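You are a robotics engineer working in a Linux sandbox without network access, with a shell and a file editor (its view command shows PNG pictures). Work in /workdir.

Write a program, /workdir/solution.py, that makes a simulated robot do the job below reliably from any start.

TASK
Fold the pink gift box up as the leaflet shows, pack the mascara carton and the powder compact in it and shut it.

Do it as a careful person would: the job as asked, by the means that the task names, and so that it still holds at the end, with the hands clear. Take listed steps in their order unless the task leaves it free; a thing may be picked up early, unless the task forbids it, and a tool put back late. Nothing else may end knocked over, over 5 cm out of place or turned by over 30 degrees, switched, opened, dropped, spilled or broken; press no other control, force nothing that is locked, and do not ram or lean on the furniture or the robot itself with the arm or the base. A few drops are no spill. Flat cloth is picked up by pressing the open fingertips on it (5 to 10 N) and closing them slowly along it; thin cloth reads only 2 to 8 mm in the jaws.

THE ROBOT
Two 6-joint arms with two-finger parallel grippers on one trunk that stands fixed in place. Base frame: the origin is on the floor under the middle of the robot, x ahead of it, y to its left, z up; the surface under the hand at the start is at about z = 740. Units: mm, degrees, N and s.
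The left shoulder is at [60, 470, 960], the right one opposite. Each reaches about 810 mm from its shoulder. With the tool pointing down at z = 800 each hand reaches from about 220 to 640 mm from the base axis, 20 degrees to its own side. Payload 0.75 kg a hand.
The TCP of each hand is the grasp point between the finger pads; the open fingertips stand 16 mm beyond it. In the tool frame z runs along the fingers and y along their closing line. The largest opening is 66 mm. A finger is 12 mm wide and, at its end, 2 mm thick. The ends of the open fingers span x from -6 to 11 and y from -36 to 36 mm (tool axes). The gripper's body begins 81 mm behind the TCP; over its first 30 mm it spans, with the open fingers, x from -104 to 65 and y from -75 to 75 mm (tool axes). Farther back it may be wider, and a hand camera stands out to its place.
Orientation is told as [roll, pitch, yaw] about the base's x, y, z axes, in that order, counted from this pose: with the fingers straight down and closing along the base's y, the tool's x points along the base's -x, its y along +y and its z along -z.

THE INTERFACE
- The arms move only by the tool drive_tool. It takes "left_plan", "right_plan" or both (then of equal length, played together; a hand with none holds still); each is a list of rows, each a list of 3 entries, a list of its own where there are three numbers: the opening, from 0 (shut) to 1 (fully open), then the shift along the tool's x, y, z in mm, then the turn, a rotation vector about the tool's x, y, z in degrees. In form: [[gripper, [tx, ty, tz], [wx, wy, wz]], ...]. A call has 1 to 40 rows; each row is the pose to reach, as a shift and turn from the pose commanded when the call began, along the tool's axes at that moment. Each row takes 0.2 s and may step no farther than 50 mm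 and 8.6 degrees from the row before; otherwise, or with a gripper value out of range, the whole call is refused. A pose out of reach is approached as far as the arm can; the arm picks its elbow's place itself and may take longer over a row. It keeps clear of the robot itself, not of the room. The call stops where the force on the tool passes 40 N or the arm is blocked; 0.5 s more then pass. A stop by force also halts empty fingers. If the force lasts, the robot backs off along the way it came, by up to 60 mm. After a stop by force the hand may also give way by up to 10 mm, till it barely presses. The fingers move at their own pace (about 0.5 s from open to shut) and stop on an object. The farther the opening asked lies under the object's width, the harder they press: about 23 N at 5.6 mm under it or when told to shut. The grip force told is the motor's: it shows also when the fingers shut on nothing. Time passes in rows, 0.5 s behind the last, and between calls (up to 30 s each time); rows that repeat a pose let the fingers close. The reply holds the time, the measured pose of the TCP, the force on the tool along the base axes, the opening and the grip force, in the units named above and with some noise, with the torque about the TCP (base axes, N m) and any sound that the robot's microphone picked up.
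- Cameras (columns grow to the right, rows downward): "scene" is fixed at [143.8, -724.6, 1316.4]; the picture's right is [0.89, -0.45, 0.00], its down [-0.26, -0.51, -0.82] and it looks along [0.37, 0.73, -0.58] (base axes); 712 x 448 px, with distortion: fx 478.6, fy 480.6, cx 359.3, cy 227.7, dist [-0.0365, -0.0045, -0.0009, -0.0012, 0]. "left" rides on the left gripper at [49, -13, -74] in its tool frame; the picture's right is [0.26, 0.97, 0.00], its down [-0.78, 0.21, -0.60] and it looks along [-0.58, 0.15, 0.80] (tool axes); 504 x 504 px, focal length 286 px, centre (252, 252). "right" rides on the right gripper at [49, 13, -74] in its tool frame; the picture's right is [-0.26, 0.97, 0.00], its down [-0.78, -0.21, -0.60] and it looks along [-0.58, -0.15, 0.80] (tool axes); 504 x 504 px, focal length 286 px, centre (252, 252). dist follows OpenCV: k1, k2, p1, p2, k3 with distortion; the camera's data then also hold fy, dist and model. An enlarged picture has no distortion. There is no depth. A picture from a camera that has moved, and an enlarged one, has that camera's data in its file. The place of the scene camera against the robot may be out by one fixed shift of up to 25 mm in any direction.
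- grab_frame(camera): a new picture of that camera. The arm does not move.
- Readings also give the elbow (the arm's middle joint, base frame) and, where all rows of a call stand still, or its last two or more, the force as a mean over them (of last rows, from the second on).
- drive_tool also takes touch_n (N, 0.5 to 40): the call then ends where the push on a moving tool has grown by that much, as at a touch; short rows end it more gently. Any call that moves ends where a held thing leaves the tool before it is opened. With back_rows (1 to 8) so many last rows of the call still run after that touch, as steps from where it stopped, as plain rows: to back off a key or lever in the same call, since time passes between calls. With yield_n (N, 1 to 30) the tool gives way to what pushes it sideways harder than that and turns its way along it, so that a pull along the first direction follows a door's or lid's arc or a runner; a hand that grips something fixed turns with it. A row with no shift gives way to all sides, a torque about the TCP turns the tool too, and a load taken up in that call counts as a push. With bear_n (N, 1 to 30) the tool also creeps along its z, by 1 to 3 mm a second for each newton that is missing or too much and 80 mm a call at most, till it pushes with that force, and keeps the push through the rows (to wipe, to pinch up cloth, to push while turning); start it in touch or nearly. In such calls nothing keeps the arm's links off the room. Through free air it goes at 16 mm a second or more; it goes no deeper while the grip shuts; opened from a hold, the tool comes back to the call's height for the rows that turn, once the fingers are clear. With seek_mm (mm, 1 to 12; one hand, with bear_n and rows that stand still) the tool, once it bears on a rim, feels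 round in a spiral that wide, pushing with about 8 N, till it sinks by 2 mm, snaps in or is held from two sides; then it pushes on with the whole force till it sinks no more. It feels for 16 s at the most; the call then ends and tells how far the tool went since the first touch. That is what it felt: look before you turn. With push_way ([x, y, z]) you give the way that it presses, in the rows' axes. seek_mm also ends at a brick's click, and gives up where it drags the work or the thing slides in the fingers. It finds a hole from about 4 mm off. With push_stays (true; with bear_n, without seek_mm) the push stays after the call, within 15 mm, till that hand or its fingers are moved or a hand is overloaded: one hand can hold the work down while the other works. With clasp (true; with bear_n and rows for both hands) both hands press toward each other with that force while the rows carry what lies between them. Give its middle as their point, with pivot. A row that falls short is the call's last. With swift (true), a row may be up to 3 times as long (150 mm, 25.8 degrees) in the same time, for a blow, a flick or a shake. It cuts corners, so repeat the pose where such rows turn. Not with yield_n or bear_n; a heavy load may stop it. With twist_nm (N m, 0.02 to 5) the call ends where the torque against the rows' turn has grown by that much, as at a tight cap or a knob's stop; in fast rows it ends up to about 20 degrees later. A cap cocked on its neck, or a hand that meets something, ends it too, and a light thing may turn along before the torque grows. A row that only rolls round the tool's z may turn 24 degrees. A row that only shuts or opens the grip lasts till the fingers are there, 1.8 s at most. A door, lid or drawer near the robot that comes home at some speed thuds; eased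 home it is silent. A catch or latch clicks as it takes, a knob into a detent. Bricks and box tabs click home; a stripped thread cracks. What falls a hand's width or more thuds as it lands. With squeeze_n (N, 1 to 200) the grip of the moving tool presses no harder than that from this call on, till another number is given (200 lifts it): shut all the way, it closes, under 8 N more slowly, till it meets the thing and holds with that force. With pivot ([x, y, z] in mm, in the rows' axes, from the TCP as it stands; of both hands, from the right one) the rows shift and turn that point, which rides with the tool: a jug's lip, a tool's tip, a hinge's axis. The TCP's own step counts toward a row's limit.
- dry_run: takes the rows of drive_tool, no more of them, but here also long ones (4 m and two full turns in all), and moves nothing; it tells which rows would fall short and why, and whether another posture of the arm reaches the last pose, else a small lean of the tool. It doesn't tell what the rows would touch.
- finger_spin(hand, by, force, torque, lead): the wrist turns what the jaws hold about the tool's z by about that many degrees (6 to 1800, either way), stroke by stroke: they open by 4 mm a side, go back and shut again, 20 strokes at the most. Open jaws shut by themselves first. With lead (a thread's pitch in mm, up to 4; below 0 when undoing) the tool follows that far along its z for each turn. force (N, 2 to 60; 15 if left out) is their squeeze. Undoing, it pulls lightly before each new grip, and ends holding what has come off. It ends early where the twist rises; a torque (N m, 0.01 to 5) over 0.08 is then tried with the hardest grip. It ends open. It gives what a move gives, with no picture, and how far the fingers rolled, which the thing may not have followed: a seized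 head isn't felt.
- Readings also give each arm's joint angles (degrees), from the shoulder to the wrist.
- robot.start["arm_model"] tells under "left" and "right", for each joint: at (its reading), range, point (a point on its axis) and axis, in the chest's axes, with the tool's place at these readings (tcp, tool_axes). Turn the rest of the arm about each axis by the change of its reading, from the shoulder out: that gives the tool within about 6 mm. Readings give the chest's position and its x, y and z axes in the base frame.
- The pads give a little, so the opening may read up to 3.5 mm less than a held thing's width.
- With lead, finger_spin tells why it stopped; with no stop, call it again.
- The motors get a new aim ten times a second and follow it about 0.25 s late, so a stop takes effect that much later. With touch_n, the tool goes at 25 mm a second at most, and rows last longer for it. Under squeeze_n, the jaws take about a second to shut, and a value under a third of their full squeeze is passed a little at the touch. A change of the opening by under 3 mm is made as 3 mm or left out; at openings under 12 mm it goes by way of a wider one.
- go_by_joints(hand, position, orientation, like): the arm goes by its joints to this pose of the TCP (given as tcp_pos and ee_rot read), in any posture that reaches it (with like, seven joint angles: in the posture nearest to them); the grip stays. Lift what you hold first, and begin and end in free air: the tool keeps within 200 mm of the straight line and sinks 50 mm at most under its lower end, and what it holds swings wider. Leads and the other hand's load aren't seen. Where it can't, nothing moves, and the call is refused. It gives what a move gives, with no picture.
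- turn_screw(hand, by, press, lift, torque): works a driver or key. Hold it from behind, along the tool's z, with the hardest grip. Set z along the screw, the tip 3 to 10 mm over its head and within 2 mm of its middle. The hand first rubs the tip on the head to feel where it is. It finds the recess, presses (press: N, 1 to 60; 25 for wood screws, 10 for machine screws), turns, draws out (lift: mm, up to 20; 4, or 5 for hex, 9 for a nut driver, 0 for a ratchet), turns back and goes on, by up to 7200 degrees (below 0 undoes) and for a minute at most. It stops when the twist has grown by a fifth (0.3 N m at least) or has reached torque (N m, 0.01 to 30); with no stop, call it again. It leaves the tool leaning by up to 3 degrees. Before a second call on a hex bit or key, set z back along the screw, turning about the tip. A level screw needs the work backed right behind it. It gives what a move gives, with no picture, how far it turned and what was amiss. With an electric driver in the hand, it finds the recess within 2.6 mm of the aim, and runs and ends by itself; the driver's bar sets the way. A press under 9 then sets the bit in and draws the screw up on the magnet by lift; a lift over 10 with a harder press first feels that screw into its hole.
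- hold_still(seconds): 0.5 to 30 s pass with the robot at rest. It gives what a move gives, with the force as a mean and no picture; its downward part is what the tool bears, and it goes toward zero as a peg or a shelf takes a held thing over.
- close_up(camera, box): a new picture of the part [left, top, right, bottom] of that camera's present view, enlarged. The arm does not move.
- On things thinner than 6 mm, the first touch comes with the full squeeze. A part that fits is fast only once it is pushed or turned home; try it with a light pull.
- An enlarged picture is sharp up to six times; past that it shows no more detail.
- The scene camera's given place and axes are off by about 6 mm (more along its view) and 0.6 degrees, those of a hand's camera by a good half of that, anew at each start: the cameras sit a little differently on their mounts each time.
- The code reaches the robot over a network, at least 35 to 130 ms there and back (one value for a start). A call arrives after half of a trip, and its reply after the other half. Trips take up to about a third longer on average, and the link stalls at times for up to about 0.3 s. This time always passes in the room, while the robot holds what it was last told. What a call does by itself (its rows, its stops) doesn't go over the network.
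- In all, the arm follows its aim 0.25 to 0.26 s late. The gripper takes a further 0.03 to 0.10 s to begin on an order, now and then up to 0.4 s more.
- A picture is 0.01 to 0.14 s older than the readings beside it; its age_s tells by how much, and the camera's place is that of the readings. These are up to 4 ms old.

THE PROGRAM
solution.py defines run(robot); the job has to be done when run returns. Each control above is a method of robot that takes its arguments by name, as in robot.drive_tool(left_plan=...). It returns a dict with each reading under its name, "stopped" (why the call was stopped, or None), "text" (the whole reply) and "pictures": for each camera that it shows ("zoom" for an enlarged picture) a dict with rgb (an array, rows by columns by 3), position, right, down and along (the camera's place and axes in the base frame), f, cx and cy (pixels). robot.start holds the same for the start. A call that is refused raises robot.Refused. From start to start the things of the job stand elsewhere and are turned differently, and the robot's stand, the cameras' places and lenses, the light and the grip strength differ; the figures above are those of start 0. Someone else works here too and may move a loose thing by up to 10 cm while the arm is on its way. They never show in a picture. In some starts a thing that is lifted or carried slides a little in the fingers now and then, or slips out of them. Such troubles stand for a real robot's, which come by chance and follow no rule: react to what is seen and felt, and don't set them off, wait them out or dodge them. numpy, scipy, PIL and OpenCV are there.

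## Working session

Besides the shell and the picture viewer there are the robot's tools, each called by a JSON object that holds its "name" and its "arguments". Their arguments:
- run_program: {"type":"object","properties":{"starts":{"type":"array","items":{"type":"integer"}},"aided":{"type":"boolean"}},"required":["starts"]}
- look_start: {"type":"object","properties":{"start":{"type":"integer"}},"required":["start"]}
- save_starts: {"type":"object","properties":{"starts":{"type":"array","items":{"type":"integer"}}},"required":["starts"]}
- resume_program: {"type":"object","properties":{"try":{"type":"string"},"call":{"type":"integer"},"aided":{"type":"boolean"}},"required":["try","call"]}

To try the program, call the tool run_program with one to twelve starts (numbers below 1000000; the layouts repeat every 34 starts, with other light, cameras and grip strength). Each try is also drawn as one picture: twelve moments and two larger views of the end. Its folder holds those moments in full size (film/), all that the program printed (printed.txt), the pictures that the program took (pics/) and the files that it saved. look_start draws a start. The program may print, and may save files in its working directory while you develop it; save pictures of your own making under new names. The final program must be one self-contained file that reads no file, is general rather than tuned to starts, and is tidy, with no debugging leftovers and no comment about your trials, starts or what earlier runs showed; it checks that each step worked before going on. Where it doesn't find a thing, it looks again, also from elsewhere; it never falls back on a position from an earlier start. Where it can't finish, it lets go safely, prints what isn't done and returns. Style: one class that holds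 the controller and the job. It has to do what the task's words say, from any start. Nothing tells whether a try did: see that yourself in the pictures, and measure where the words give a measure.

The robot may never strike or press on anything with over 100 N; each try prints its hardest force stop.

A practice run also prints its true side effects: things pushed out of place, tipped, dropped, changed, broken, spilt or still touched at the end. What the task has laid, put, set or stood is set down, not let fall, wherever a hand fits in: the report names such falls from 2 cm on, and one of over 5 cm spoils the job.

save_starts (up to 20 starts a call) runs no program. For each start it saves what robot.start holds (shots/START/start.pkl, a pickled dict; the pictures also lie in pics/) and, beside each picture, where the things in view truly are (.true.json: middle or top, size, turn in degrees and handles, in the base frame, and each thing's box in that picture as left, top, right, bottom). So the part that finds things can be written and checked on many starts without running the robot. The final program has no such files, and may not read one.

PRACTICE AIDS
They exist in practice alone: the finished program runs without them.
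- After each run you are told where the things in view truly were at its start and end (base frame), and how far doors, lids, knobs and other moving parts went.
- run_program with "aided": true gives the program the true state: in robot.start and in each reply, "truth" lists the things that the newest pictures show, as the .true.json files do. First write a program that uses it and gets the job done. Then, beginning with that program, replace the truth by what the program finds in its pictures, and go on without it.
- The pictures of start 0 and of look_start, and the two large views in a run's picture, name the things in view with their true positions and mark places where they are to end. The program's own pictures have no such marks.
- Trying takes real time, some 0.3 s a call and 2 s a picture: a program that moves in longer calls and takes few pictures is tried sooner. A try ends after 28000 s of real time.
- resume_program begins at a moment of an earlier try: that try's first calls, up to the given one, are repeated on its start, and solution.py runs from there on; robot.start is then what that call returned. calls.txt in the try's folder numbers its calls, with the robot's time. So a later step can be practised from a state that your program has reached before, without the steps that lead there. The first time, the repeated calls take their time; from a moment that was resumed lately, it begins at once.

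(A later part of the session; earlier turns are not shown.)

```bash
cd /workdir; cat src/00_head.py src/05_box.py src/06_panels.py src/10_geom.py
```

```text
"""Folds the pink gift box as its leaflet shows, packs the mascara carton and the compact, and shuts it.

Units are mm, degrees and N. Poses are 4 x 4 matrices. The box frame has its origin on the table under
the middle of the box's floor, x toward the right side wall, y toward the lid and z up.
"""
from types import SimpleNamespace

import cv2
import numpy as np
from scipy.optimize import least_squares
from scipy.spatial.transform import Rotation

X, Y, Z = np.eye(3)
DOWN = np.diag([-1.0, 1.0, -1.0])
HANDS = ("left", "right")
SIDE = {"left": 1, "right": -1}
TABLE = 740.0

# The arm: its six driven joints among the seven that are read, and its gripper.
JOINTS = [0, 1, 3, 4, 5, 6]
OPEN = 66.0
TIP = np.array([3.3, 0.0, 16.0])
FINGER_EDGES = np.array([[(13.8, 44.1, -10.0), (8.5, 33.5, 16.0)],
                         [(8.5, 33.0, 16.0), (-1.8, 33.0, 16.0)],
                         [(-1.8, 33.0, 16.0), (-11.4, 35.3, -15.9)]])
STIFFNESS = np.array([3.0, 4.2, 4.6, 1.2, 3.0, 0.3])  # N m per degree

# The blank, lying flat: the right half of its outline, and the slot in that half of the floor.
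BOARD = 3.0
HALF_OUTLINE = [(0, -181.4), (27.7, -181.4), (29.3, -184.4), (60.5, -184.4), (62, -181.4), (75.7, -181.4),
                (78.9, -122), (82.9, -122), (82.9, -72), (81.5, -66.5), (81.5, -63.3), (84.6, -63.3),
                (84.6, -122.9), (124.6, -122.9), (134.5, -103), (134.5, -63.3), (136.4, -63.3), (136.4, 63.3),
                (134.5, 63.3), (134.5, 103), (124.6, 122.9), (84.6, 122.9), (84.6, 63.6), (81.4, 63.6),
                (81.4, 121.7), (77.3, 121.7), (77.3, 127.5), (85, 129.1), (95, 135.2), (105, 146.2),
                (114.7, 161.6), (123.3, 178), (123.3, 218.6), (77.1, 236.5), (77.1, 243.5), (71.8, 243.5),
                (60, 290), (0, 290)]
OUTLINE = np.array(HALF_OUTLINE + [(-x, y) for x, y in HALF_OUTLINE[-2:0:-1]])
SLOT = np.array([(26.2, -62), (26.2, -57.5), (62.8, -57.5), (62.8, -62)])


# Its panels: the panel each hangs on, a point on the crease, the way from there to the free edge, and the outline.
SIDE_SHAPE = [(81.5, -63.3), (136.4, -63.3), (136.4, 63.3), (81.5, 63.3)]
EAR_SHAPE = [(84.6, 63.3), (134.5, 63.3), (134.5, 103), (124.6, 122.9), (84.6, 122.9)]
WING_SHAPE = [(76.8, 127.5), (85, 129.1), (95, 135.2), (105, 146.2), (123.3, 178), (123.3, 218.6), (76.8, 236.5)]
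PANELS = {
    "floor": (None, (0, 0), (0, 1), [(-81.5, -66.6), (81.5, -66.6), (81.5, 66.6), (-81.5, 66.6)]),
    "front wall": ("floor", (0, -66.6), (0, -1), [(-82.9, -121.6), (82.9, -121.6), (82.9, -66.6), (-82.9, -66.6)]),
    "wall top": ("front wall", (0, -121.6), (0, -1), [(-78.6, -128.4), (78.6, -128.4), (78.9, -121.6), (-78.9, -121.6)]),
    "inner wall": ("wall top", (0, -128.4), (0, -1), [(-75.7, -181.4), (75.7, -181.4), (78.6, -128.4), (-78.6, -128.4)]),
    "back wall": ("floor", (0, 66.6), (0, 1), [(-81.4, 66.6), (81.4, 66.6), (81.4, 121.5), (-81.4, 121.5)]),
    "lid": ("back wall", (0, 121.5), (0, 1), [(-76.8, 121.5), (76.8, 121.5), (76.8, 244.5), (-76.8, 244.5)]),
    "flap": ("lid", (0, 244.5), (0, 1), [(-71.8, 244.5), (71.8, 244.5), (60, 290), (-60, 290)]),
}
for name, sign in (("near", 1), ("far", -1)):
    PANELS[f"{name} side"] = ("floor", (sign * 81.5, 0), (sign, 0), np.multiply(SIDE_SHAPE, (sign, 1)))
    PANELS[f"{name} front ear"] = (f"{name} side", (0, -63.3), (0, -1), np.multiply(EAR_SHAPE, (sign, -1)))
    PANELS[f"{name} back ear"] = (f"{name} side", (0, 63.3), (0, 1), np.multiply(EAR_SHAPE, (sign, 1)))
    PANELS[f"{name} wing"] = ("lid", (sign * 76.8, 0), (sign, 0), np.multiply(WING_SHAPE, (sign, 1)))

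def unit(v):
    return np.asarray(v, float) / np.linalg.norm(v)


def turn(axis, degrees):
    return Rotation.from_rotvec(unit(axis) * np.radians(degrees)).as_matrix()


def pose(position=(0, 0, 0), rotation=np.eye(3)):
    matrix = np.eye(4)
    matrix[:3, :3], matrix[:3, 3] = rotation, position
    return matrix


def inverse(matrix):
    return pose(-matrix[:3, :3].T @ matrix[:3, 3], matrix[:3, :3].T)


def carry(matrix, points):
    return np.asarray(points, float) @ matrix[:3, :3].T + matrix[:3, 3]


def rotation_vector(matrix):
    return Rotation.from_matrix(matrix[:3, :3]).as_rotvec(degrees=True)


def nudge(shift_and_turn):
    return pose(shift_and_turn[:3], Rotation.from_rotvec(shift_and_turn[3:6], degrees=True).as_matrix())


def about(point, axis, degrees):
    rotation = turn(axis, degrees)
    return pose(np.asarray(point, float) - rotation @ point, rotation)


def placed(point, rotation, part=TIP):
    """The tool pose that has this rotation and puts the given part of the tool on the point."""
    return pose(np.asarray(point, float) - rotation @ part, rotation)


def blend(first, last, share, part=TIP):
    rotation = first[:3, :3] @ Rotation.from_rotvec(share * rotation_vector(inverse(first) @ last),
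                                                    degrees=True).as_matrix()
    return placed((1 - share) * carry(first, part) + share * carry(last, part), rotation, part)


def on_table(x, y, yaw):
    return pose((x, y, TABLE), turn(Z, yaw))


def heading(matrix):
    return np.degrees(np.arctan2(matrix[1, 0], matrix[0, 0]))


def wrapped(degrees):
    return (degrees + 180) % 360 - 180


def softened(errors, scale):
    """Errors shrunk beyond the scale, so that a least-squares fit isn't led by stray ones."""
    return errors / (1 + (errors / scale) ** 2) ** 0.3


def make_chain(model, chest):
    axes = np.array([unit(model["axis"][j]) for j in JOINTS])
    cross = np.array([np.cross(np.eye(3), axis) for axis in axes])
    tool = pose(np.add(model["tcp"], chest), Rotation.from_matrix(np.transpose(model["tool_axes"])).as_matrix())
    return SimpleNamespace(at=np.array(model["at"])[JOINTS], range=np.array(model["range"])[JOINTS], axes=axes,
                           points=np.array(model["point"])[JOINTS] + chest, cross=cross, tool=tool)


def forward(chain, joints):
    """The tool's pose, and a point on each joint's axis with that axis."""
    angles = np.radians(joints - chain.at)[:, None, None]
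    turns = np.eye(3) + np.sin(angles) * chain.cross + (1 - np.cos(angles)) * (chain.cross @ chain.cross)
    rotation, shift, points, axes = np.eye(3), np.zeros(3), np.empty((6, 3)), np.empty((6, 3))
    for j in range(6):
        points[j], axes[j] = rotation @ chain.points[j] + shift, rotation @ chain.axes[j]
        rotation = rotation @ turns[j]
        shift = points[j] - rotation @ chain.points[j]
    return pose(shift, rotation) @ chain.tool, points, axes


def solve(chain, target, joints):
    """Joint angles near the given ones that reach the target, and by how much they miss it."""
    for _ in range(40):
        tool, points, axes = forward(chain, joints)
        error = np.r_[target[:3, 3] - tool[:3, 3], 3 * rotation_vector(target[:3, :3] @ tool[:3, :3].T)]
        if np.linalg.norm(error) < 0.02:
            break
        jacobian = np.vstack([np.radians(np.cross(axes, tool[:3, 3] - points).T), 3 * axes.T])
        step = np.linalg.solve(jacobian.T @ jacobian + 0.01 * np.eye(6), jacobian.T @ error)
        joints = np.clip(joints + step / max(1, np.abs(step).max() / 20), *chain.range.T)
    return joints, np.linalg.norm(error)


def camera_pose(picture):
    axes = np.transpose([picture["right"], picture["down"], picture["along"]])
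    return pose(picture["position"], Rotation.from_matrix(axes).as_matrix())


def project(picture, camera, points):
    """Pixel places of room points; those behind the camera come out far outside the picture."""
    local = carry(inverse(camera), points)
    depth = np.maximum(local[..., 2], 1.0)
    x, y = local[..., 0] / depth, local[..., 1] / depth
    if "dist" in picture:
        k1, k2, p1, p2, k3 = picture["dist"]
        r = np.minimum(x * x + y * y, 1.5)
        scale = 1 + r * (k1 + r * (k2 + r * k3))
        x, y = x * scale + 2 * p1 * x * y + p2 * (r + 2 * x * x), y * scale + p1 * (r + 2 * y * y) + 2 * p2 * x * y
    return np.stack([picture["f"] * x + picture["cx"] - 0.5,
                     picture.get("fy", picture["f"]) * y + picture["cy"] - 0.5], -1)


def sample(image, pixels):
    pixels = np.clip(pixels, -9, 9999).astype(np.float32)
    return cv2.remap(image, pixels[..., 0], pixels[..., 1], cv2.INTER_LINEAR,
                     borderMode=cv2.BORDER_CONSTANT, borderValue=(np.nan,) * 4)



def folded(name, angles):
    """Takes points of a panel from the flat blank to their places in the box frame."""
    parent, crease, outward, _ = PANELS[name]
    if parent is None:
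        return np.eye(4)
    return folded(parent, angles) @ about((*crease, BOARD / 2), np.cross((*outward, 0), Z), angles[name])


def finger_points(opening):
    """Points along the long edges of both fingers, in the tool's axes."""
    back = np.arange(0, 80, 2.0)
    thickness = np.interp(back, (0, 30, 50, 76), (1.5, 13, 21, 27))
    return np.concatenate([np.column_stack([x, side * (opening / 2 + y), TIP[2] - back]) for side in (1, -1)
                           for x in (-1.8 - 0.3 * back, 8.5 + 0.23 * back) for y in (0.07 * back, thickness)])
```

```bash
cd /workdir; cat src/20_ctrl.py src/40_fold.py
```

```text
class GiftBoxJob:
    """The controller of both arms and the job that they do."""

    class Stuck(Exception):
        """A step can't be completed."""

    def __init__(self, robot):
        self.robot = robot
        self.reply = robot.start
        self.arms = {}
        for hand in HANDS:
            chain = make_chain(robot.start["arm_model"][hand], robot.start["chest position"])
            mount = inverse(self.read_pose(hand)) @ camera_pose(robot.start["pictures"][hand])
            self.arms[hand] = SimpleNamespace(
                chain=chain, mount=mount, offsets=np.zeros(6), shift=np.zeros(3), command=self.read_pose(hand),
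                aim=None, joints=chain.at, sliding=np.zeros(6), trim=np.zeros(6), strain=np.zeros(6), opening=OPEN, push=np.zeros(3))

    # ---------------------------------------------------------------- where the hands are

    def read_pose(self, hand):
        rotation = Rotation.from_euler("xyz", self.reply[f"{hand}_ee_rot"], degrees=True).as_matrix()
        return pose(self.reply[f"{hand}_tcp_pos"], rotation @ DOWN)

    def read_joints(self, hand):
        rough = np.array(self.reply[f"{hand}_joint angles"])[JOINTS]
        return solve(self.arms[hand].chain, self.read_pose(hand), rough)[0]

    def tool_at(self, hand, joints):
        arm = self.arms[hand]
        return pose(arm.shift) @ forward(arm.chain, joints + arm.offsets)[0]

    def tool(self, hand):
        """The tool's pose in the room, from the readings and the arm's calibration."""
        return self.tool_at(hand, self.read_joints(hand))

    def joints_for(self, hand, target, near):
        arm = self.arms[hand]
        joints, miss = solve(arm.chain, pose(-arm.shift) @ target, near + arm.offsets)
        return joints - arm.offsets, miss

    # ---------------------------------------------------------------- moving

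    def anchor(self, hand):
        """Gives the arm an absolute command in free air, so that later relative rows can be reckoned from it."""
        arm = self.arms[hand]
        arm.joints = self.read_joints(hand)
        arm.command = forward(arm.chain, arm.joints + self.lead(arm, arm.joints))[0]
        angles = Rotation.from_matrix(arm.command[:3, :3] @ DOWN).as_euler("xyz", degrees=True)
        self.reply = self.robot.go_by_joints(hand=hand, position=arm.command[:3, 3].tolist(),
                                             orientation=angles.tolist())
        arm.aim = self.tool_at(hand, arm.joints)

    @staticmethod
    def lead(arm, joints):
        """How far each joint's command has to lie ahead of the joint, for its sag and its friction."""
        points = forward(arm.chain, joints)[1]
        reach = np.linalg.norm((points[4] - points[1])[:2]) / 100
        sag = np.array([0, 0.3 - 0.38 * reach, -0.3, 0, 0, 0])
        friction = np.array([0.2, 0.3 + 0.18 * reach, 0.45, 0.2, 0.26, 0.22])
        return sag + friction * arm.sliding + arm.trim

    def row(self, hand, start, target, opening, push):
        """One row for drive_tool that brings the tool to the target, relative to the command `start`."""
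        arm = self.arms[hand]
        joints, miss = self.joints_for(hand, target, arm.joints)
        if miss > 3:
            raise self.Stuck(f"the {hand} hand can't reach {np.round(target[:3, 3])}")
        tool, points, axes = forward(arm.chain, joints)
        strain = np.cross(axes, carry(tool, TIP) - points) @ push / 1000 / STIFFNESS
        step = joints + strain - arm.joints - arm.strain
        arm.sliding = arm.sliding + (np.sign(step) - arm.sliding) * np.minimum(1, np.abs(step) / 0.08)
        arm.joints, arm.strain, arm.aim, arm.opening, arm.push = joints, strain, target, opening, push
        command = forward(arm.chain, joints + strain + self.lead(arm, joints))[0]
        change = inverse(arm.command) @ command
        excess = max(np.linalg.norm(change[:3, 3]) / 49, np.linalg.norm(rotation_vector(change)) / 8.4)
        arm.command = blend(arm.command, command, 1 / excess, np.zeros(3)) if excess > 1 else command
        relative = inverse(start) @ arm.command
        return [float(np.clip(opening / OPEN, 0, 1)), relative[:3, 3].tolist(), rotation_vector(relative).tolist()]

    def play(self, paths, **options):
        """Plays lists of (pose, opening, push), one for each hand, together; a short list waits at its end."""
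        length = max(len(path) for path in paths.values())
        for first in range(0, length, 40):
            plans = {}
            for hand, path in paths.items():
                start = self.arms[hand].command
                plans[f"{hand}_plan"] = [self.row(hand, start, *path[min(k, len(path) - 1)])
                                         for k in range(first, min(first + 40, length))]
            self.reply = self.robot.drive_tool(**plans, **options)
            if self.reply["stopped"]:
                return False
        return True

    def path(self, hand, poses, step=25.0, opening=None, push=(0, 0, 0)):
        """Rows through the poses, with the fingertips on straight lines, in steps of at most `step` mm."""
        arm = self.arms[hand]
        opening = arm.opening if opening is None else opening
        rows, last = [], arm.aim
        for target in poses:
            distance = np.linalg.norm(carry(target, TIP) - carry(last, TIP))
            angle = np.linalg.norm(rotation_vector(inverse(last) @ target))
            count = max(1, int(np.ceil(max(distance / step, angle / min(6.0, step)) - 0.01)))
            rows += [(blend(last, target, k / count), opening, push) for k in range(1, count + 1)]
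            last = target
        return rows

    def reaches(self, hand, target, near=None):
        """The joint angles for a pose that the arm reaches with some room to spare, else None."""
        arm = self.arms[hand]
        joints, miss = self.joints_for(hand, target, arm.joints if near is None else near)
        _, points, _ = forward(arm.chain, joints + arm.offsets)
        room = np.minimum(joints - arm.chain.range[:, 0], arm.chain.range[:, 1] - joints).min()
        stretched = np.linalg.norm(points[4] - points[1]) > 592
        return joints if miss < 0.5 and room > 4 and not stretched and abs(joints[4]) > 10 else None

    def swing(self, hand, target, opening=None):
        """Rows that take the tool to the target through free air, joint by joint."""
        arm = self.arms[hand]
        joints = self.reaches(hand, target)
        if joints is None:
            raise self.Stuck(f"the {hand} hand can't reach {np.round(target[:3, 3])}")
        poses = [self.tool_at(hand, arm.joints + share * (joints - arm.joints)) for share in np.linspace(0.25, 1, 4)]
        return self.path(hand, poses, 35.0, opening)

    def move(self, hand, *poses, step=25.0, opening=None, push=(0, 0, 0), **options):
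        return self.play({hand: self.path(hand, poses, step, opening, push)}, **options)

    def grip(self, hand, opening, **options):
        arm = self.arms[hand]
        return self.play({hand: [(arm.aim, opening, arm.push)] * 3}, **options)

    def error(self, hand, part=TIP):
        """How far a part of the tool is from where it is meant to be."""
        return carry(self.tool(hand), part) - carry(self.arms[hand].aim, part)


    # ---------------------------------------------------------------- poses at the box

    def put(self, point, stance, finger=0.0):
        """The tool pose with the fingertips on a point of the box frame.

        The stance is the heading of the hand's camera side, the lean toward that side, and the lean to the left
        of it. `finger` picks a place to the left of the middle between the fingertips."""
        local = self.box[:3, :3] @ turn(Z, stance[0]) @ turn(Y, stance[1]) @ turn(X, -stance[2])
        rotation = np.column_stack([local[:, 0], np.cross(local[:, 0], local[:, 2]), -local[:, 2]])
        return placed(carry(self.box, point) - finger * local[:, 1], rotation)

    def against(self, name, angles, spot, stance, opening, finger=0.0, gap=0.0):
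        """The tool pose that touches a panel's outer face near a spot, when the panels have these angles."""
        fold = folded(name, {**self.angles, **angles})
        target = self.put(carry(fold, (*spot, 0)), stance, finger)
        points = carry(inverse(self.box @ fold) @ target, finger_points(opening))
        shape = np.array(PANELS[name][3])
        over = ((points[:, :2] > shape.min(0)) & (points[:, :2] < shape.max(0))).all(1)
        if finger:
            over &= np.linalg.norm(points - (*spot, 0), axis=1) < opening
        return pose(-(points[over, 2].max() + gap) * (self.box @ fold)[:3, 2]) @ target

    def way(self, *direction):
        return self.box[:3, :3] @ direction

    def go(self, hand, target, opening, clearance=75.0):
        """Rises clear of the box, goes over the target and comes down to it."""
        arm = self.arms[hand]

        def over(place):
            lowest = carry(place, finger_points(max(opening, arm.opening)))[:, 2].min()
            return pose(max(0.0, TABLE + clearance - lowest) * Z) @ place
        self.move(hand, over(arm.aim), step=15)
        self.play({hand: self.swing(hand, over(target), opening)})
        self.move(hand, target, step=15)

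    def hold(self, hand, spot, stance, opening=20.0, force=18.0):
        """Presses a spot of the blank down on the table."""
        target = self.put((*spot, BOARD + 5 * abs(np.sin(np.radians(stance[1])))), stance)
        self.go(hand, pose(8 * Z) @ target, opening)
        self.play({hand: self.path(hand, [target], 3) + [(target, opening, -share * force * Z) for share in (0.5, 1)]})

    def leave(self, hand):
        self.move(hand, pose(10 * Z) @ self.arms[hand].aim, step=4)

    def finger_at(self, hand, stance, finger):
        """Where in the box frame the place is that `put` would have set on its point."""
        return carry(inverse(self.box) @ self.tool(hand) @ inverse(self.put((0, 0, 0), stance, finger)) @ self.box,
                     (0, 0, 0))

    def lift(self, hand, hinge, spot, stance, finger, angle, force=10.0):
        """Raises a flat panel by the friction of a finger that pushes against its free edge."""
        outward, crease = (np.array([*PANELS[hinge][k], 0]) for k in (2, 1))
        edge, sole = np.array([*spot, 0]), 5 * abs(np.sin(np.radians(stance[1]))) * Z
        length = (edge - crease) @ outward
        at = lambda point: self.put(point + sole, stance, finger)
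        self.go(hand, at(edge + 7 * outward + 10 * Z), OPEN)
        rows = self.path(hand, [at(edge + 7 * outward)], 3)
        self.play({hand: rows + [(rows[-1][0], OPEN, -share * 5 * Z) for share in (0.5, 1)]})
        rows = [(at(edge + away * outward), OPEN, -5 * Z - (7 - away) * 0.5 * self.way(*outward)) for away in (5, 3, 1, 0)]
        self.play({hand: rows + [(at(edge), OPEN, -5 * Z - share * force * self.way(*outward)) for share in (0.7, 1)]})
        print('   edge', self.finger_at(hand, stance, finger) - sole - edge)
        rows = [(at(edge), OPEN, -2 * Z - force * self.way(*outward))]
        for raised in np.linspace(0, angle, int(np.radians(angle) * length / 2.5)):
            fold = folded(hinge, {**self.angles, hinge: raised})
            rows.append((at(carry(fold, edge)), OPEN, -force * self.way(*(fold[:3, :3] @ outward))))
        for k in range(0, len(rows), 2):
            self.play({hand: rows[k:k+2]})
            arm = self.finger_at(hand, stance, finger) - sole - crease - BOARD / 2 * Z
            print('   lifted %.1f %.1f' % (np.hypot(arm @ outward, arm[2]) - length, np.degrees(np.arctan2(arm[2], arm @ outward))), self.way(1,1,1)*self.reply[hand+'_contact_force'], self.truth())

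    def raise_side(self, hand, name, lean):
        sign = PANELS[name][2][0]
        stance, finger = (-90, -lean, sign * 8), sign * OPEN / 2
        self.lift(hand, name, (sign * 136.4, 50), stance, finger, 55)
        self.report(hand, 'lifted')
        self.move(hand, self.put((sign * 130, 50, 45), stance, finger), self.put((sign * 146, 50, 30), stance, finger), self.put((sign * 146, 50, 8), stance, finger), step=6)
        self.report(hand, 'let go')
        arc = [self.against(name, {name: angle}, (sign * (126 + 9 * max(0, 1 - angle / 60)), 50), stance, OPEN, finger)
               for angle in np.linspace(12, 138, 19)]
        self.move(hand, *arc, step=5)
        self.report(hand, 'over')
        self.reply = self.robot.hold_still(seconds=12)
        self.move(hand, *arc[:6:-1], step=8)
        self.report(hand, 'done')

    def fold_ear(self, hand, name, stance, angle):
        sign, end = np.sign(PANELS[name][3][0])
        arc = [self.against(name, {name: turned}, (sign * 108, end * 108), stance, 0.0)
               for turned in np.linspace(-15, angle, 18)]
        self.go(hand, arc[0], 0.0)
        self.move(hand, *arc, step=8)
        self.report(hand, 'over')
        self.reply = self.robot.hold_still(seconds=5)
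        self.move(hand, *arc[:6:-1], step=10)
        self.report(hand, 'done')
```

```bash
cd /workdir; cat src/30_calib.py src/35_survey.py; cat dev/harness.py dev/clear.py dev/plan.py dev/p1.py
```

```text
    # ---------------------------------------------------------------- seeing

    def shoot(self, camera):
        """A new picture, with the camera's pose in the room as far as it is known."""
        picture = dict(self.robot.grab_frame(camera=camera)["pictures"][camera])
        if camera in HANDS:
            picture["joints"] = self.read_joints(camera)
            picture["pose"] = self.tool(camera) @ self.arms[camera].mount
        else:
            picture["pose"] = camera_pose(picture)
        return picture

    @staticmethod
    def edge_offsets(image, pixels, normals, radius, width=0.75):
        """Where, along each normal, the image falls most steeply: offsets in pixels and the height of the fall."""
        gap = int(round(8 * width))
        steps = np.arange(-radius - width, radius + width + 0.01, 0.25)
        profile = sample(image, pixels[:, None] + normals[:, None] * steps[None, :, None])
        fall = profile[:, :-gap] - profile[:, gap:]
        steps = (steps[:-gap] + steps[gap:]) / 2
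        whole = np.isfinite(fall).all(1) if radius < 5 else np.isfinite(fall).any(1)
        fall = np.nan_to_num(fall)
        best = (fall * np.exp(-0.5 * (steps / (1.5 * radius)) ** 2)).argmax(1)
        height = fall[np.arange(len(best)), best]
        weights = np.clip(fall - 0.6 * height[:, None], 0, None) * (np.abs(steps - steps[best][:, None]) < 2) + 1e-9
        inside = (best > 0) & (best < len(steps) - 1)
        return (weights * steps).sum(1) / weights.sum(1), height * (whole & inside)

    @staticmethod
    def picture_normals(picture, camera, points, tangents, outward):
        pixels = project(picture, camera, points)
        along = project(picture, camera, points + tangents) - pixels
        normals = along[:, ::-1] * (1, -1) / (np.linalg.norm(along, axis=1, keepdims=True) + 1e-9)
        return pixels, normals * np.sign(((project(picture, camera, points + outward) - pixels) * normals).sum(1))[:, None]

    def fit_mount(self, hand, pictures):
        """Finds how the hand's camera sits on its mount from the edges of the open fingers."""
        arm = self.arms[hand]
        image = -np.max([p["rgb"][..., 0] for p in pictures], axis=0).astype(np.float32)
        image = -np.log(30 - cv2.GaussianBlur(image, (0, 0), 0.7))
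        points, tangents, outward = [], [], []
        for mirror in ((1, 1, 1), (1, -1, 1)):
            for (a, b), away in zip(FINGER_EDGES * mirror, (X, Z, -X)):
                points += [a + share * (b - a) for share in np.linspace(0.15, 0.85, 14)]
                tangents += [unit(b - a)] * 14
                outward += [away] * 14
        points, tangents, outward = np.array(points), np.array(tangents), np.array(outward)
        change = np.zeros(6)
        for radius in (24, 12, 6, 3):
            pixels, normals = self.picture_normals(pictures[0], arm.mount @ nudge(change), points, tangents, outward)
            offsets, height = self.edge_offsets(image if radius > 3 else -np.exp(-image), pixels, normals, radius, 1.0)
            found, good = pixels + normals * offsets[:, None], height > 0.15

            def misfit(x):
                error = ((project(pictures[0], arm.mount @ nudge(x), points) - found) * normals).sum(1)
                return np.r_[softened(error[good], radius / 6), x[:3] / 8, x[3:] * 3]
            change = least_squares(misfit, change).x
        error = np.median(np.abs(misfit(change)))
        arm.mount = arm.mount @ nudge(change)
        return error

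    @staticmethod
    def outline_points(spacing=3.0):
        """Points along the flat blank's cut edges, with their tangents and outward directions."""
        points, tangents = [], []
        for polygon in (OUTLINE, SLOT, SLOT[::-1] * (-1, 1)):
            for a, b in zip(polygon, np.roll(polygon, -1, 0)):
                count = int(np.linalg.norm(b - a) / spacing)
                points += [(*(a + (b - a) * (k + 0.5) / count), BOARD) for k in range(count)]
                tangents += [(*unit(b - a), 0)] * count
        return np.array(points), np.array(tangents), np.cross(tangents, Z)

    @staticmethod
    def colour_maps(picture):
        """How pink and how blue each pixel is; the robot's own dark parts are blanked out."""
        smooth = cv2.GaussianBlur(picture["rgb"].astype(np.float32), (0, 0), 0.7)
        logs = np.log(smooth + 8)
        pink, blue = logs[..., 0] + logs[..., 2] - 2 * logs[..., 1], smooth[..., 2].copy()
        dark = (smooth[..., 0] < 0.42 * np.percentile(smooth[..., 0], 85)).astype(np.uint8)
        dark = cv2.dilate(cv2.morphologyEx(dark, cv2.MORPH_OPEN, np.ones((11, 11))), np.ones((7, 7))) > 0
        pink[dark], blue[dark] = np.nan, np.nan
        return pink, blue

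    def match_blank(self, picture, box, radii=(35, 25, 15, 9, 6, 4, 3, 2.5)):
        """Moves the camera's pose till the flat blank's outline lies on the picture; returns the edges found."""
        points, tangents, outward = self.outline_points()
        pink, blue = self.colour_maps(picture)
        camera = inverse(box) @ picture["pose"]
        for radius in radii:
            pixels, normals = self.picture_normals(picture, camera, points, tangents, outward)
            offsets, height = (self.edge_offsets(pink, pixels, normals, radius, 1.0) if radius > 5 else
                               self.edge_offsets(blue, pixels, normals, radius))
            good = height > (0.15 if radius > 5 else 14)
            if good.sum() < 60:
                return None
            edges = SimpleNamespace(points=points[good], normals=normals[good], picture=picture,
                                    found=(pixels + normals * offsets[:, None])[good])
            fit = least_squares(lambda x: np.r_[self.edge_misfit(edges, camera @ nudge(x)), x * 0.05], np.zeros(6),
                                loss="cauchy", f_scale=radius / 6)
            camera = camera @ nudge(fit.x)
        edges.camera = camera
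        return edges if (np.abs(self.edge_misfit(edges, camera)) < 0.8).mean() > 0.7 else None

    @staticmethod
    def edge_misfit(edges, camera):
        return ((project(edges.picture, camera, edges.points) - edges.found) * edges.normals).sum(1)

    def fit_arms(self, views):
        """Fits the arms' joint offsets and base shifts, and the blank's place, to the hands' views of the blank."""
        guess, mounts = self.box, {hand: self.arms[hand].mount for hand in HANDS}
        spread = np.r_[50, 50, 10, np.tile([1, 0.5, 0.5, 3, 3, 3, 1.5, 1, 1.5, 0.3, 0.3, 0.3, 0.3, 0.3, 0.3], 2)]

        def misfit(x, scale):
            for k, hand in enumerate(HANDS):
                arm, part = self.arms[hand], x[3 + 15 * k:18 + 15 * k]
                arm.offsets, arm.shift = part[:6], part[6:9]
                arm.mount = pose(TIP) @ nudge(part[9:]) @ pose(-TIP) @ mounts[hand]
            self.box = guess @ nudge(np.r_[x[:2], 0, 0, 0, x[2]])
            errors = [self.edge_misfit(edges, inverse(self.box) @ self.tool_at(hand, edges.picture["joints"])
                                       @ self.arms[hand].mount) for hand, edges in views]
            return np.r_[0.5 * softened(np.concatenate(errors), scale), x / spread]
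        x = np.r_[0, 0, 0, np.concatenate([np.r_[self.arms[h].offsets, self.arms[h].shift, [0] * 6] for h in HANDS])]
        for scale in (10.0, 0.8):
            x = least_squares(misfit, x, x_scale=spread, max_nfev=12, args=(scale,)).x
        return 2 * np.median(np.abs(misfit(x, 10.0)))

    def viewpoint(self, hand, target, yaw, lean, distance):
        """The tool pose whose camera sees the target above the fingertips; the tool leans toward its shoulder."""
        rotation = turn(X, -SIDE[hand] * lean[0]) @ turn(Y, lean[1]) @ turn(Z, yaw) @ DOWN
        mount = self.arms[hand].mount
        sight = unit(mount[:3, :3] @ (0, -0.35, 1))
        return placed(target, rotation, mount[:3, 3] + distance * sight)

    def rest(self, hand):
        return placed((300, SIDE[hand] * 330, 930), DOWN)

    def calibrate(self):
        """Shows the flat blank to each hand's camera from several sides and fits the arms to what they see."""
        views = []
        for hand in HANDS:
            side = SIDE[hand]
            pictures = []
            for place, yaw, lean, distance in (((0, 40), 0, (10, 0), 330), ((0, 30), -70, (15, 10), 270),
                                               ((20, -20), -30, (35, -15), 250), ((-30, 0), 20, (0, 15), 250),
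                                               ((0, -20), 75, (25, 0), 270)):
                target = self.box[:3, 3] + (place[0], side * place[1], 0)
                for extra in range(0, 45, 5):
                    view = self.viewpoint(hand, target, side * yaw, np.add(lean, (extra, -extra / 2)), distance)
                    if self.reaches(hand, view) is not None:
                        self.play({hand: self.swing(hand, view)})
                        pictures.append(self.shoot(hand))
                        break
            self.play({hand: self.swing(hand, self.rest(hand))})
            self.fit_mount(hand, pictures)
            for picture in pictures:
                picture["pose"] = self.tool_at(hand, picture["joints"]) @ self.arms[hand].mount
                edges = self.match_blank(picture, self.box)
                if edges:
                    views.append((hand, edges))
        print(len(views), self.fit_arms(views))
        for hand in HANDS:
            self.arms[hand].aim = self.tool_at(hand, self.arms[hand].joints)

"""Practice only: joins src/*.py, and adds checkpoints and logging."""
import glob,pickle,os,sys,json,time,copy
def source(): return ''.join(open(f).read() for f in sorted(glob.glob('/workdir/src/*.py')))
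exec(compile(source(),'job','exec'),globals())
np.set_printoptions(precision=1,suppress=True,linewidth=200)
class Counted:
    def __init__(s,robot,n=0): s._r=robot; s.n=n; s.start=robot.start; s.Refused=robot.Refused; s.truth={}; s.note(robot.start)
    def note(s,r):
        for t in r.get('truth') or []: s.truth[t['name']]=dict(t,n=s.n)
    def __getattr__(s,a):
        def f(**kw):
            s.n+=1; r=getattr(s._r,a)(**kw); s.note(r)
            open('text.txt','a').write(f"#{s.n} {a} {r.get('text')}\n")
            if r.get('stopped'): print('STOP',s.n,r['stopped']); assert 'force' not in r['stopped']
            for k in r:
                if 'sound' in k or 'heard' in k: print('SOUND',s.n,k,r[k])
            return r
        return f
class Dev(GiftBoxJob):
    def mark(s,name):
        print('== mark',name,'call',s.robot.n,'t',s.reply['t'],flush=True)
        d={k:v for k,v in s.__dict__.items() if k!='robot'}; d['_n']=s.robot.n
        pickle.dump(d,open(f'mark_{name}.pkl','wb'))
    @classmethod
    def resume(cls,robot,path):
        d=pickle.load(open(path,'rb')); s=cls.__new__(cls); s.robot=Counted(robot,d.pop('_n')); s.__dict__.update(d); return s
    def play(s,paths,**o):
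        ok=super().play(paths,**o)
        with open('lag.pkl','ab') as f:
            for h in paths:
                a=s.arms[h]; pickle.dump(dict(n=s.robot.n,h=h,qc=solve(a.chain,a.command,a.joints)[0],qd=a.joints,qm=s.read_joints(h),sl=a.sliding,push=a.push,F=s.reply[h+'_contact_force'],T=s.reply[h+'_torque']),f)
        return ok
    def true_box(s):
        t=s.robot.truth['pink gift box']; return on_table(*t['centre'][:2],t['yaw'])
    def truth(s,cam='scene'):
        if cam: s.robot.grab_frame(camera=cam)
        T=s.robot.truth; b=T['pink gift box']
        return ' '.join('%s=%.1f'%(''.join(w[0] for w in k.split()[3:]) if len(k.split())>4 else k.split()[3],t['now']) for k,t in sorted(T.items()) if 'now' in t and t['n']==s.robot.n and abs(t['now'])>0.45)+' box %s %s tilt %s'%(b['centre'],b['yaw'],b.get('tilt'))
    def zoom(s,point,size=260):
        p=s.robot.start['pictures'].get('scene') if not hasattr(s,'_sc') else s._sc
        u,v=project(p,camera_pose(p),np.array(point,float)); w=size*p['f']/np.linalg.norm(p['position']-point)
        return s.robot.close_up(camera='scene',box=[int(max(0,u-w*.8)),int(max(0,v-w/2)),int(min(712,u+w*.8)),int(min(448,v+w/2))])
    def say(s,hand,txt='',part=TIP):
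        print(s.robot.n,hand,txt,'tip',carry(inverse(s.box)@s.tool(hand),part),'err',s.box[:3,:3].T@s.error(hand,part),'F',s.box[:3,:3].T@s.reply[hand+'_contact_force'],'w',s.reply[hand+'_width'],flush=True)
    def sync(s):
        """box pose and angles from the truth"""
        T=s.robot.truth
        if not hasattr(s,'angles'): s.angles={k:0.0 for k in PANELS}
        b=s.true_box(); n=1 if b[0,0]<0 else -1
        s.box=s.off@b@np.diag([n,1,1,1.])
        for k,t in T.items():
            if 'now' in t:
                k=k[14:].replace('lid ','').replace('right','near' if n>0 else 'far').replace('left','far' if n>0 else 'near'); s.angles[k]=t['now']
    def report(s,hand,txt):
        s.say(hand,txt); print('     ',s.truth(),flush=True); s.sync()
"""Offline clearance model of the hands."""
import numpy as np
from scipy.spatial import cKDTree
def slab(lo,hi,d=6):
    g=[np.linspace(a,b,max(2,int((b-a)/d)+1)) for a,b in zip(lo,hi)]
    P=np.stack(np.meshgrid(*g,indexing='ij'),-1).reshape(-1,3)
    return P[((P==lo)|(P==hi)).any(1)]
def finger(w,sg):
    P=[]
    for z in np.arange(16,-66,-3.):
        t=16-z; x0,x1=-1.8-0.3*t,8.5+0.23*t
        o=np.interp(z,[-65,-60,-34,-14,16],[27,27,21,13,1.5]); i=0.07*t
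        for x in np.linspace(x0,x1,5):
            for y in np.linspace(i,max(o,i+1),3): P.append((x,sg*(w/2+y),z))
    return np.array(P)
def body(hand):
    sg=-1 if hand=='left' else 1
    P=[slab((-30,-75,-100),(30,75,-68)),slab((-104,-24,-135),(-55,24,-85)),slab((-60,-15,-135),(-30,15,-100)),slab((30,sg*13-20,-100),(65,sg*13+20,-62)),slab((-35,-35,-215),(35,35,-100),10)]
    return np.vstack(P)
BODY={h:body(h) for h in('left','right')}
def cloud(hand,T,w,fingers=True):
    P=np.vstack([BODY[hand],finger(w,1),finger(w,-1)]) if fingers else BODY[hand]
    return P@T[:3,:3].T+T[:3,3]
def gap(A,B):
    d,i=cKDTree(B).query(A); k=d.argmin(); return d[k],A[k]
"""Offline: plays the job's rows on an ideal robot and reports reach and clearances."""
import sys; sys.path.insert(0,'/workdir/dev')
from harness import *
import clear
class Ideal(Dev):
    def __init__(s,start=31,box=(410,0,180)):
        st=pickle.load(open(f'/workdir/shots/{start}/start.pkl','rb'))
        class R:
            start=st; n=0
            def __getattr__(r,a): return lambda **k: st
        GiftBoxJob.__init__(s,R())
        s.box=on_table(*box); s.angles={k:0.0 for k in PANELS}; s.worst={}
        for h in HANDS:
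            a=s.arms[h]; a.joints=s.joints_for(h,s.rest(h),a.chain.at)[0]; a.aim=s.rest(h)
    def note(s,k,v,info=''):
        if v<s.worst.get(k,(1e9,))[0]: s.worst[k]=(v,info)
    def play(s,paths,**o):
        for k in range(max(len(p) for p in paths.values())):
            for h,p in paths.items():
                t,w,f=p[min(k,len(p)-1)]; a=s.arms[h]
                q,miss=s.joints_for(h,t,a.joints); s.note('jstep',-np.abs(q-a.joints).max(),h[0]); a.joints,a.aim,a.opening=q,t,w
                _,P,_=forward(a.chain,q)
                s.note('reach',598-np.linalg.norm(P[4]-P[1])-miss,h[0]); r=np.minimum(q-a.chain.range[:,0],a.chain.range[:,1]-q); s.note('range',r.min(),h[0]+str(r.argmin()+1)); s.note('j5',abs(q[4]),h[0])
            if k%2: continue
            C={h:clear.cloud(h,s.arms[h].aim,s.arms[h].opening) for h in HANDS}
            d,p=clear.gap(C['left'],C['right']); s.note('hands',d,np.round(carry(inverse(s.box),p)))
            for h in paths:
                Bd=clear.cloud(h,s.arms[h].aim,0,False); s.note('body z',Bd[:,2].min()-TABLE,h[0])
                c=C[h]; s.note('platform',np.linalg.norm(np.c_[np.maximum(c[:,0]-170,0),np.maximum(c[:,2]-833,0)],axis=1).min(),h[0])
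                s.note('leaflet x',-(c[:,0]-0.36*(c[:,2]-TABLE)).max(),h[0])
        return True
    def report(s,hand,txt):
        print(txt,' '.join(f'{k}={v[0]:.0f}{v[1]}' for k,v in s.worst.items())); s.worst={}
    def mark(s,n): s.report(None,'== '+n)
from plan import *
j=Ideal(box=(410,0,180))
j.hold('left',(0,-50),(90,-32,0)); j.report(0,'hold')
j.raise_side('right','near side',10)
j.box=on_table(390,0,180); j.hold('left',(0,-50),(90,-32,0));j.report(0,'hold')
j.raise_side('right','far side',32)
j.angles.update({'near side':80,'far side':80})
for n in('far','near'): j.fold_ear('right',n+' back ear',(-90,-22,0),140)
j.go('right',j.put((0,120,90),(-90,-22,0)),0)
j.go('left',j.put((0,-120,90),(90,-22,0)),0)
j.hold('right',(0,30),(-90,-18,0));j.report(0,'hold')
for n in('far','near'): j.fold_ear('left',n+' front ear',(90,-25,0),140)
```

```bash
cd /workdir; cat runs/019_start31/printed.txt; ls runs/019_start31 runs/019_start31/film; ls pics
```

```text
TRY 25 4 3 8
   edge [ 0.3  1.3 -0.2] panel 0.0 [-1.9  5.1  5.4]
   0 [-0.8  1.1  0.5] panel 0.9 [-10.8  -1.3  -4.5]
   0 [-0.9  1.3  1.3] panel 1.3 [-11.3  -2.   -4.4]
   2 [-0.6  1.1  2.2] panel 2.3 [-12.7  -3.9  -5.6]
   4 [-0.3  1.3  4.8] panel 5.0 [-17.4  -7.2  -4.9]
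   7 [-0.4  1.4  5.9] panel 6.3 [-16.   -6.5  -4.9]
   11 [0.6 2.6 8.6] panel 8.8 [-11.   -1.8  -4.4]
   off [-12.   -1.   15.4] panel -0.0 [11.2  7.1  2.2]
TRY 25 15 3 8
   edge [-0.6  0.7  0.2] panel -0.0 [-5.4  2.4  7.2]
   0 [-0.6  0.7  0.4] panel 0.3 [-7.5  0.5 -3.8]
   0 [-0.5  1.   2.1] panel 2.3 [-3.3  5.4 -3.8]
   2 [-0.6  1.   4. ] panel 3.9 [-20.7  -7.7  -4.6]
   4 [-0.4  1.1  5.1] panel 4.7 [-19.4  -7.7  -5.5]
   7 [-0.1  1.1  7.5] panel 7.2 [-18.9  -7.9  -4.1]
   11 [0.8 2.6 8.8] panel 8.5 [-5.8  1.2 -4.1]
   off [-12.9   0.5  16.5] panel -0.0 [14.6  9.   2.8]
TRY 30 25 3 8
Traceback (most recent call last):
  File "solution.py", line 13, in run
    self.go(hand, at(edge + 7 * outward + 10 * Z), OPEN, 20)
    ~~~~~~~^^^^^^^^^^^^^^^^^^^^^^^^^^^^^^^^^^^^^^^^^^^^^^^^^
  File "job", line 529, in go
  File "job", line 317, in swing
harness.GiftBoxJob.Stuck: the right hand can't reach [501. -70. 786.]
runs/019_start31:
calls.txt
film
film.png
lag.pkl
pics
printed.txt
solution.py
text.txt

runs/019_start31/film:
00_50s.png
01_55s.png
02_60s.png
03_61s.png
04_62s.png
05_64s.png
06_73s.png
07_73s.png
08_75s.png
09_76s.png
10_77s.png
11_80s.png
f000.png
f004.png
f006.png
f008.png
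f010.png
f013.png
f015.png
f017.png
f020.png
f022.png
f084.png
leaf.png
m.png
ov0.png
ov18.png
ov27.png
ov9.png
rect.png
```

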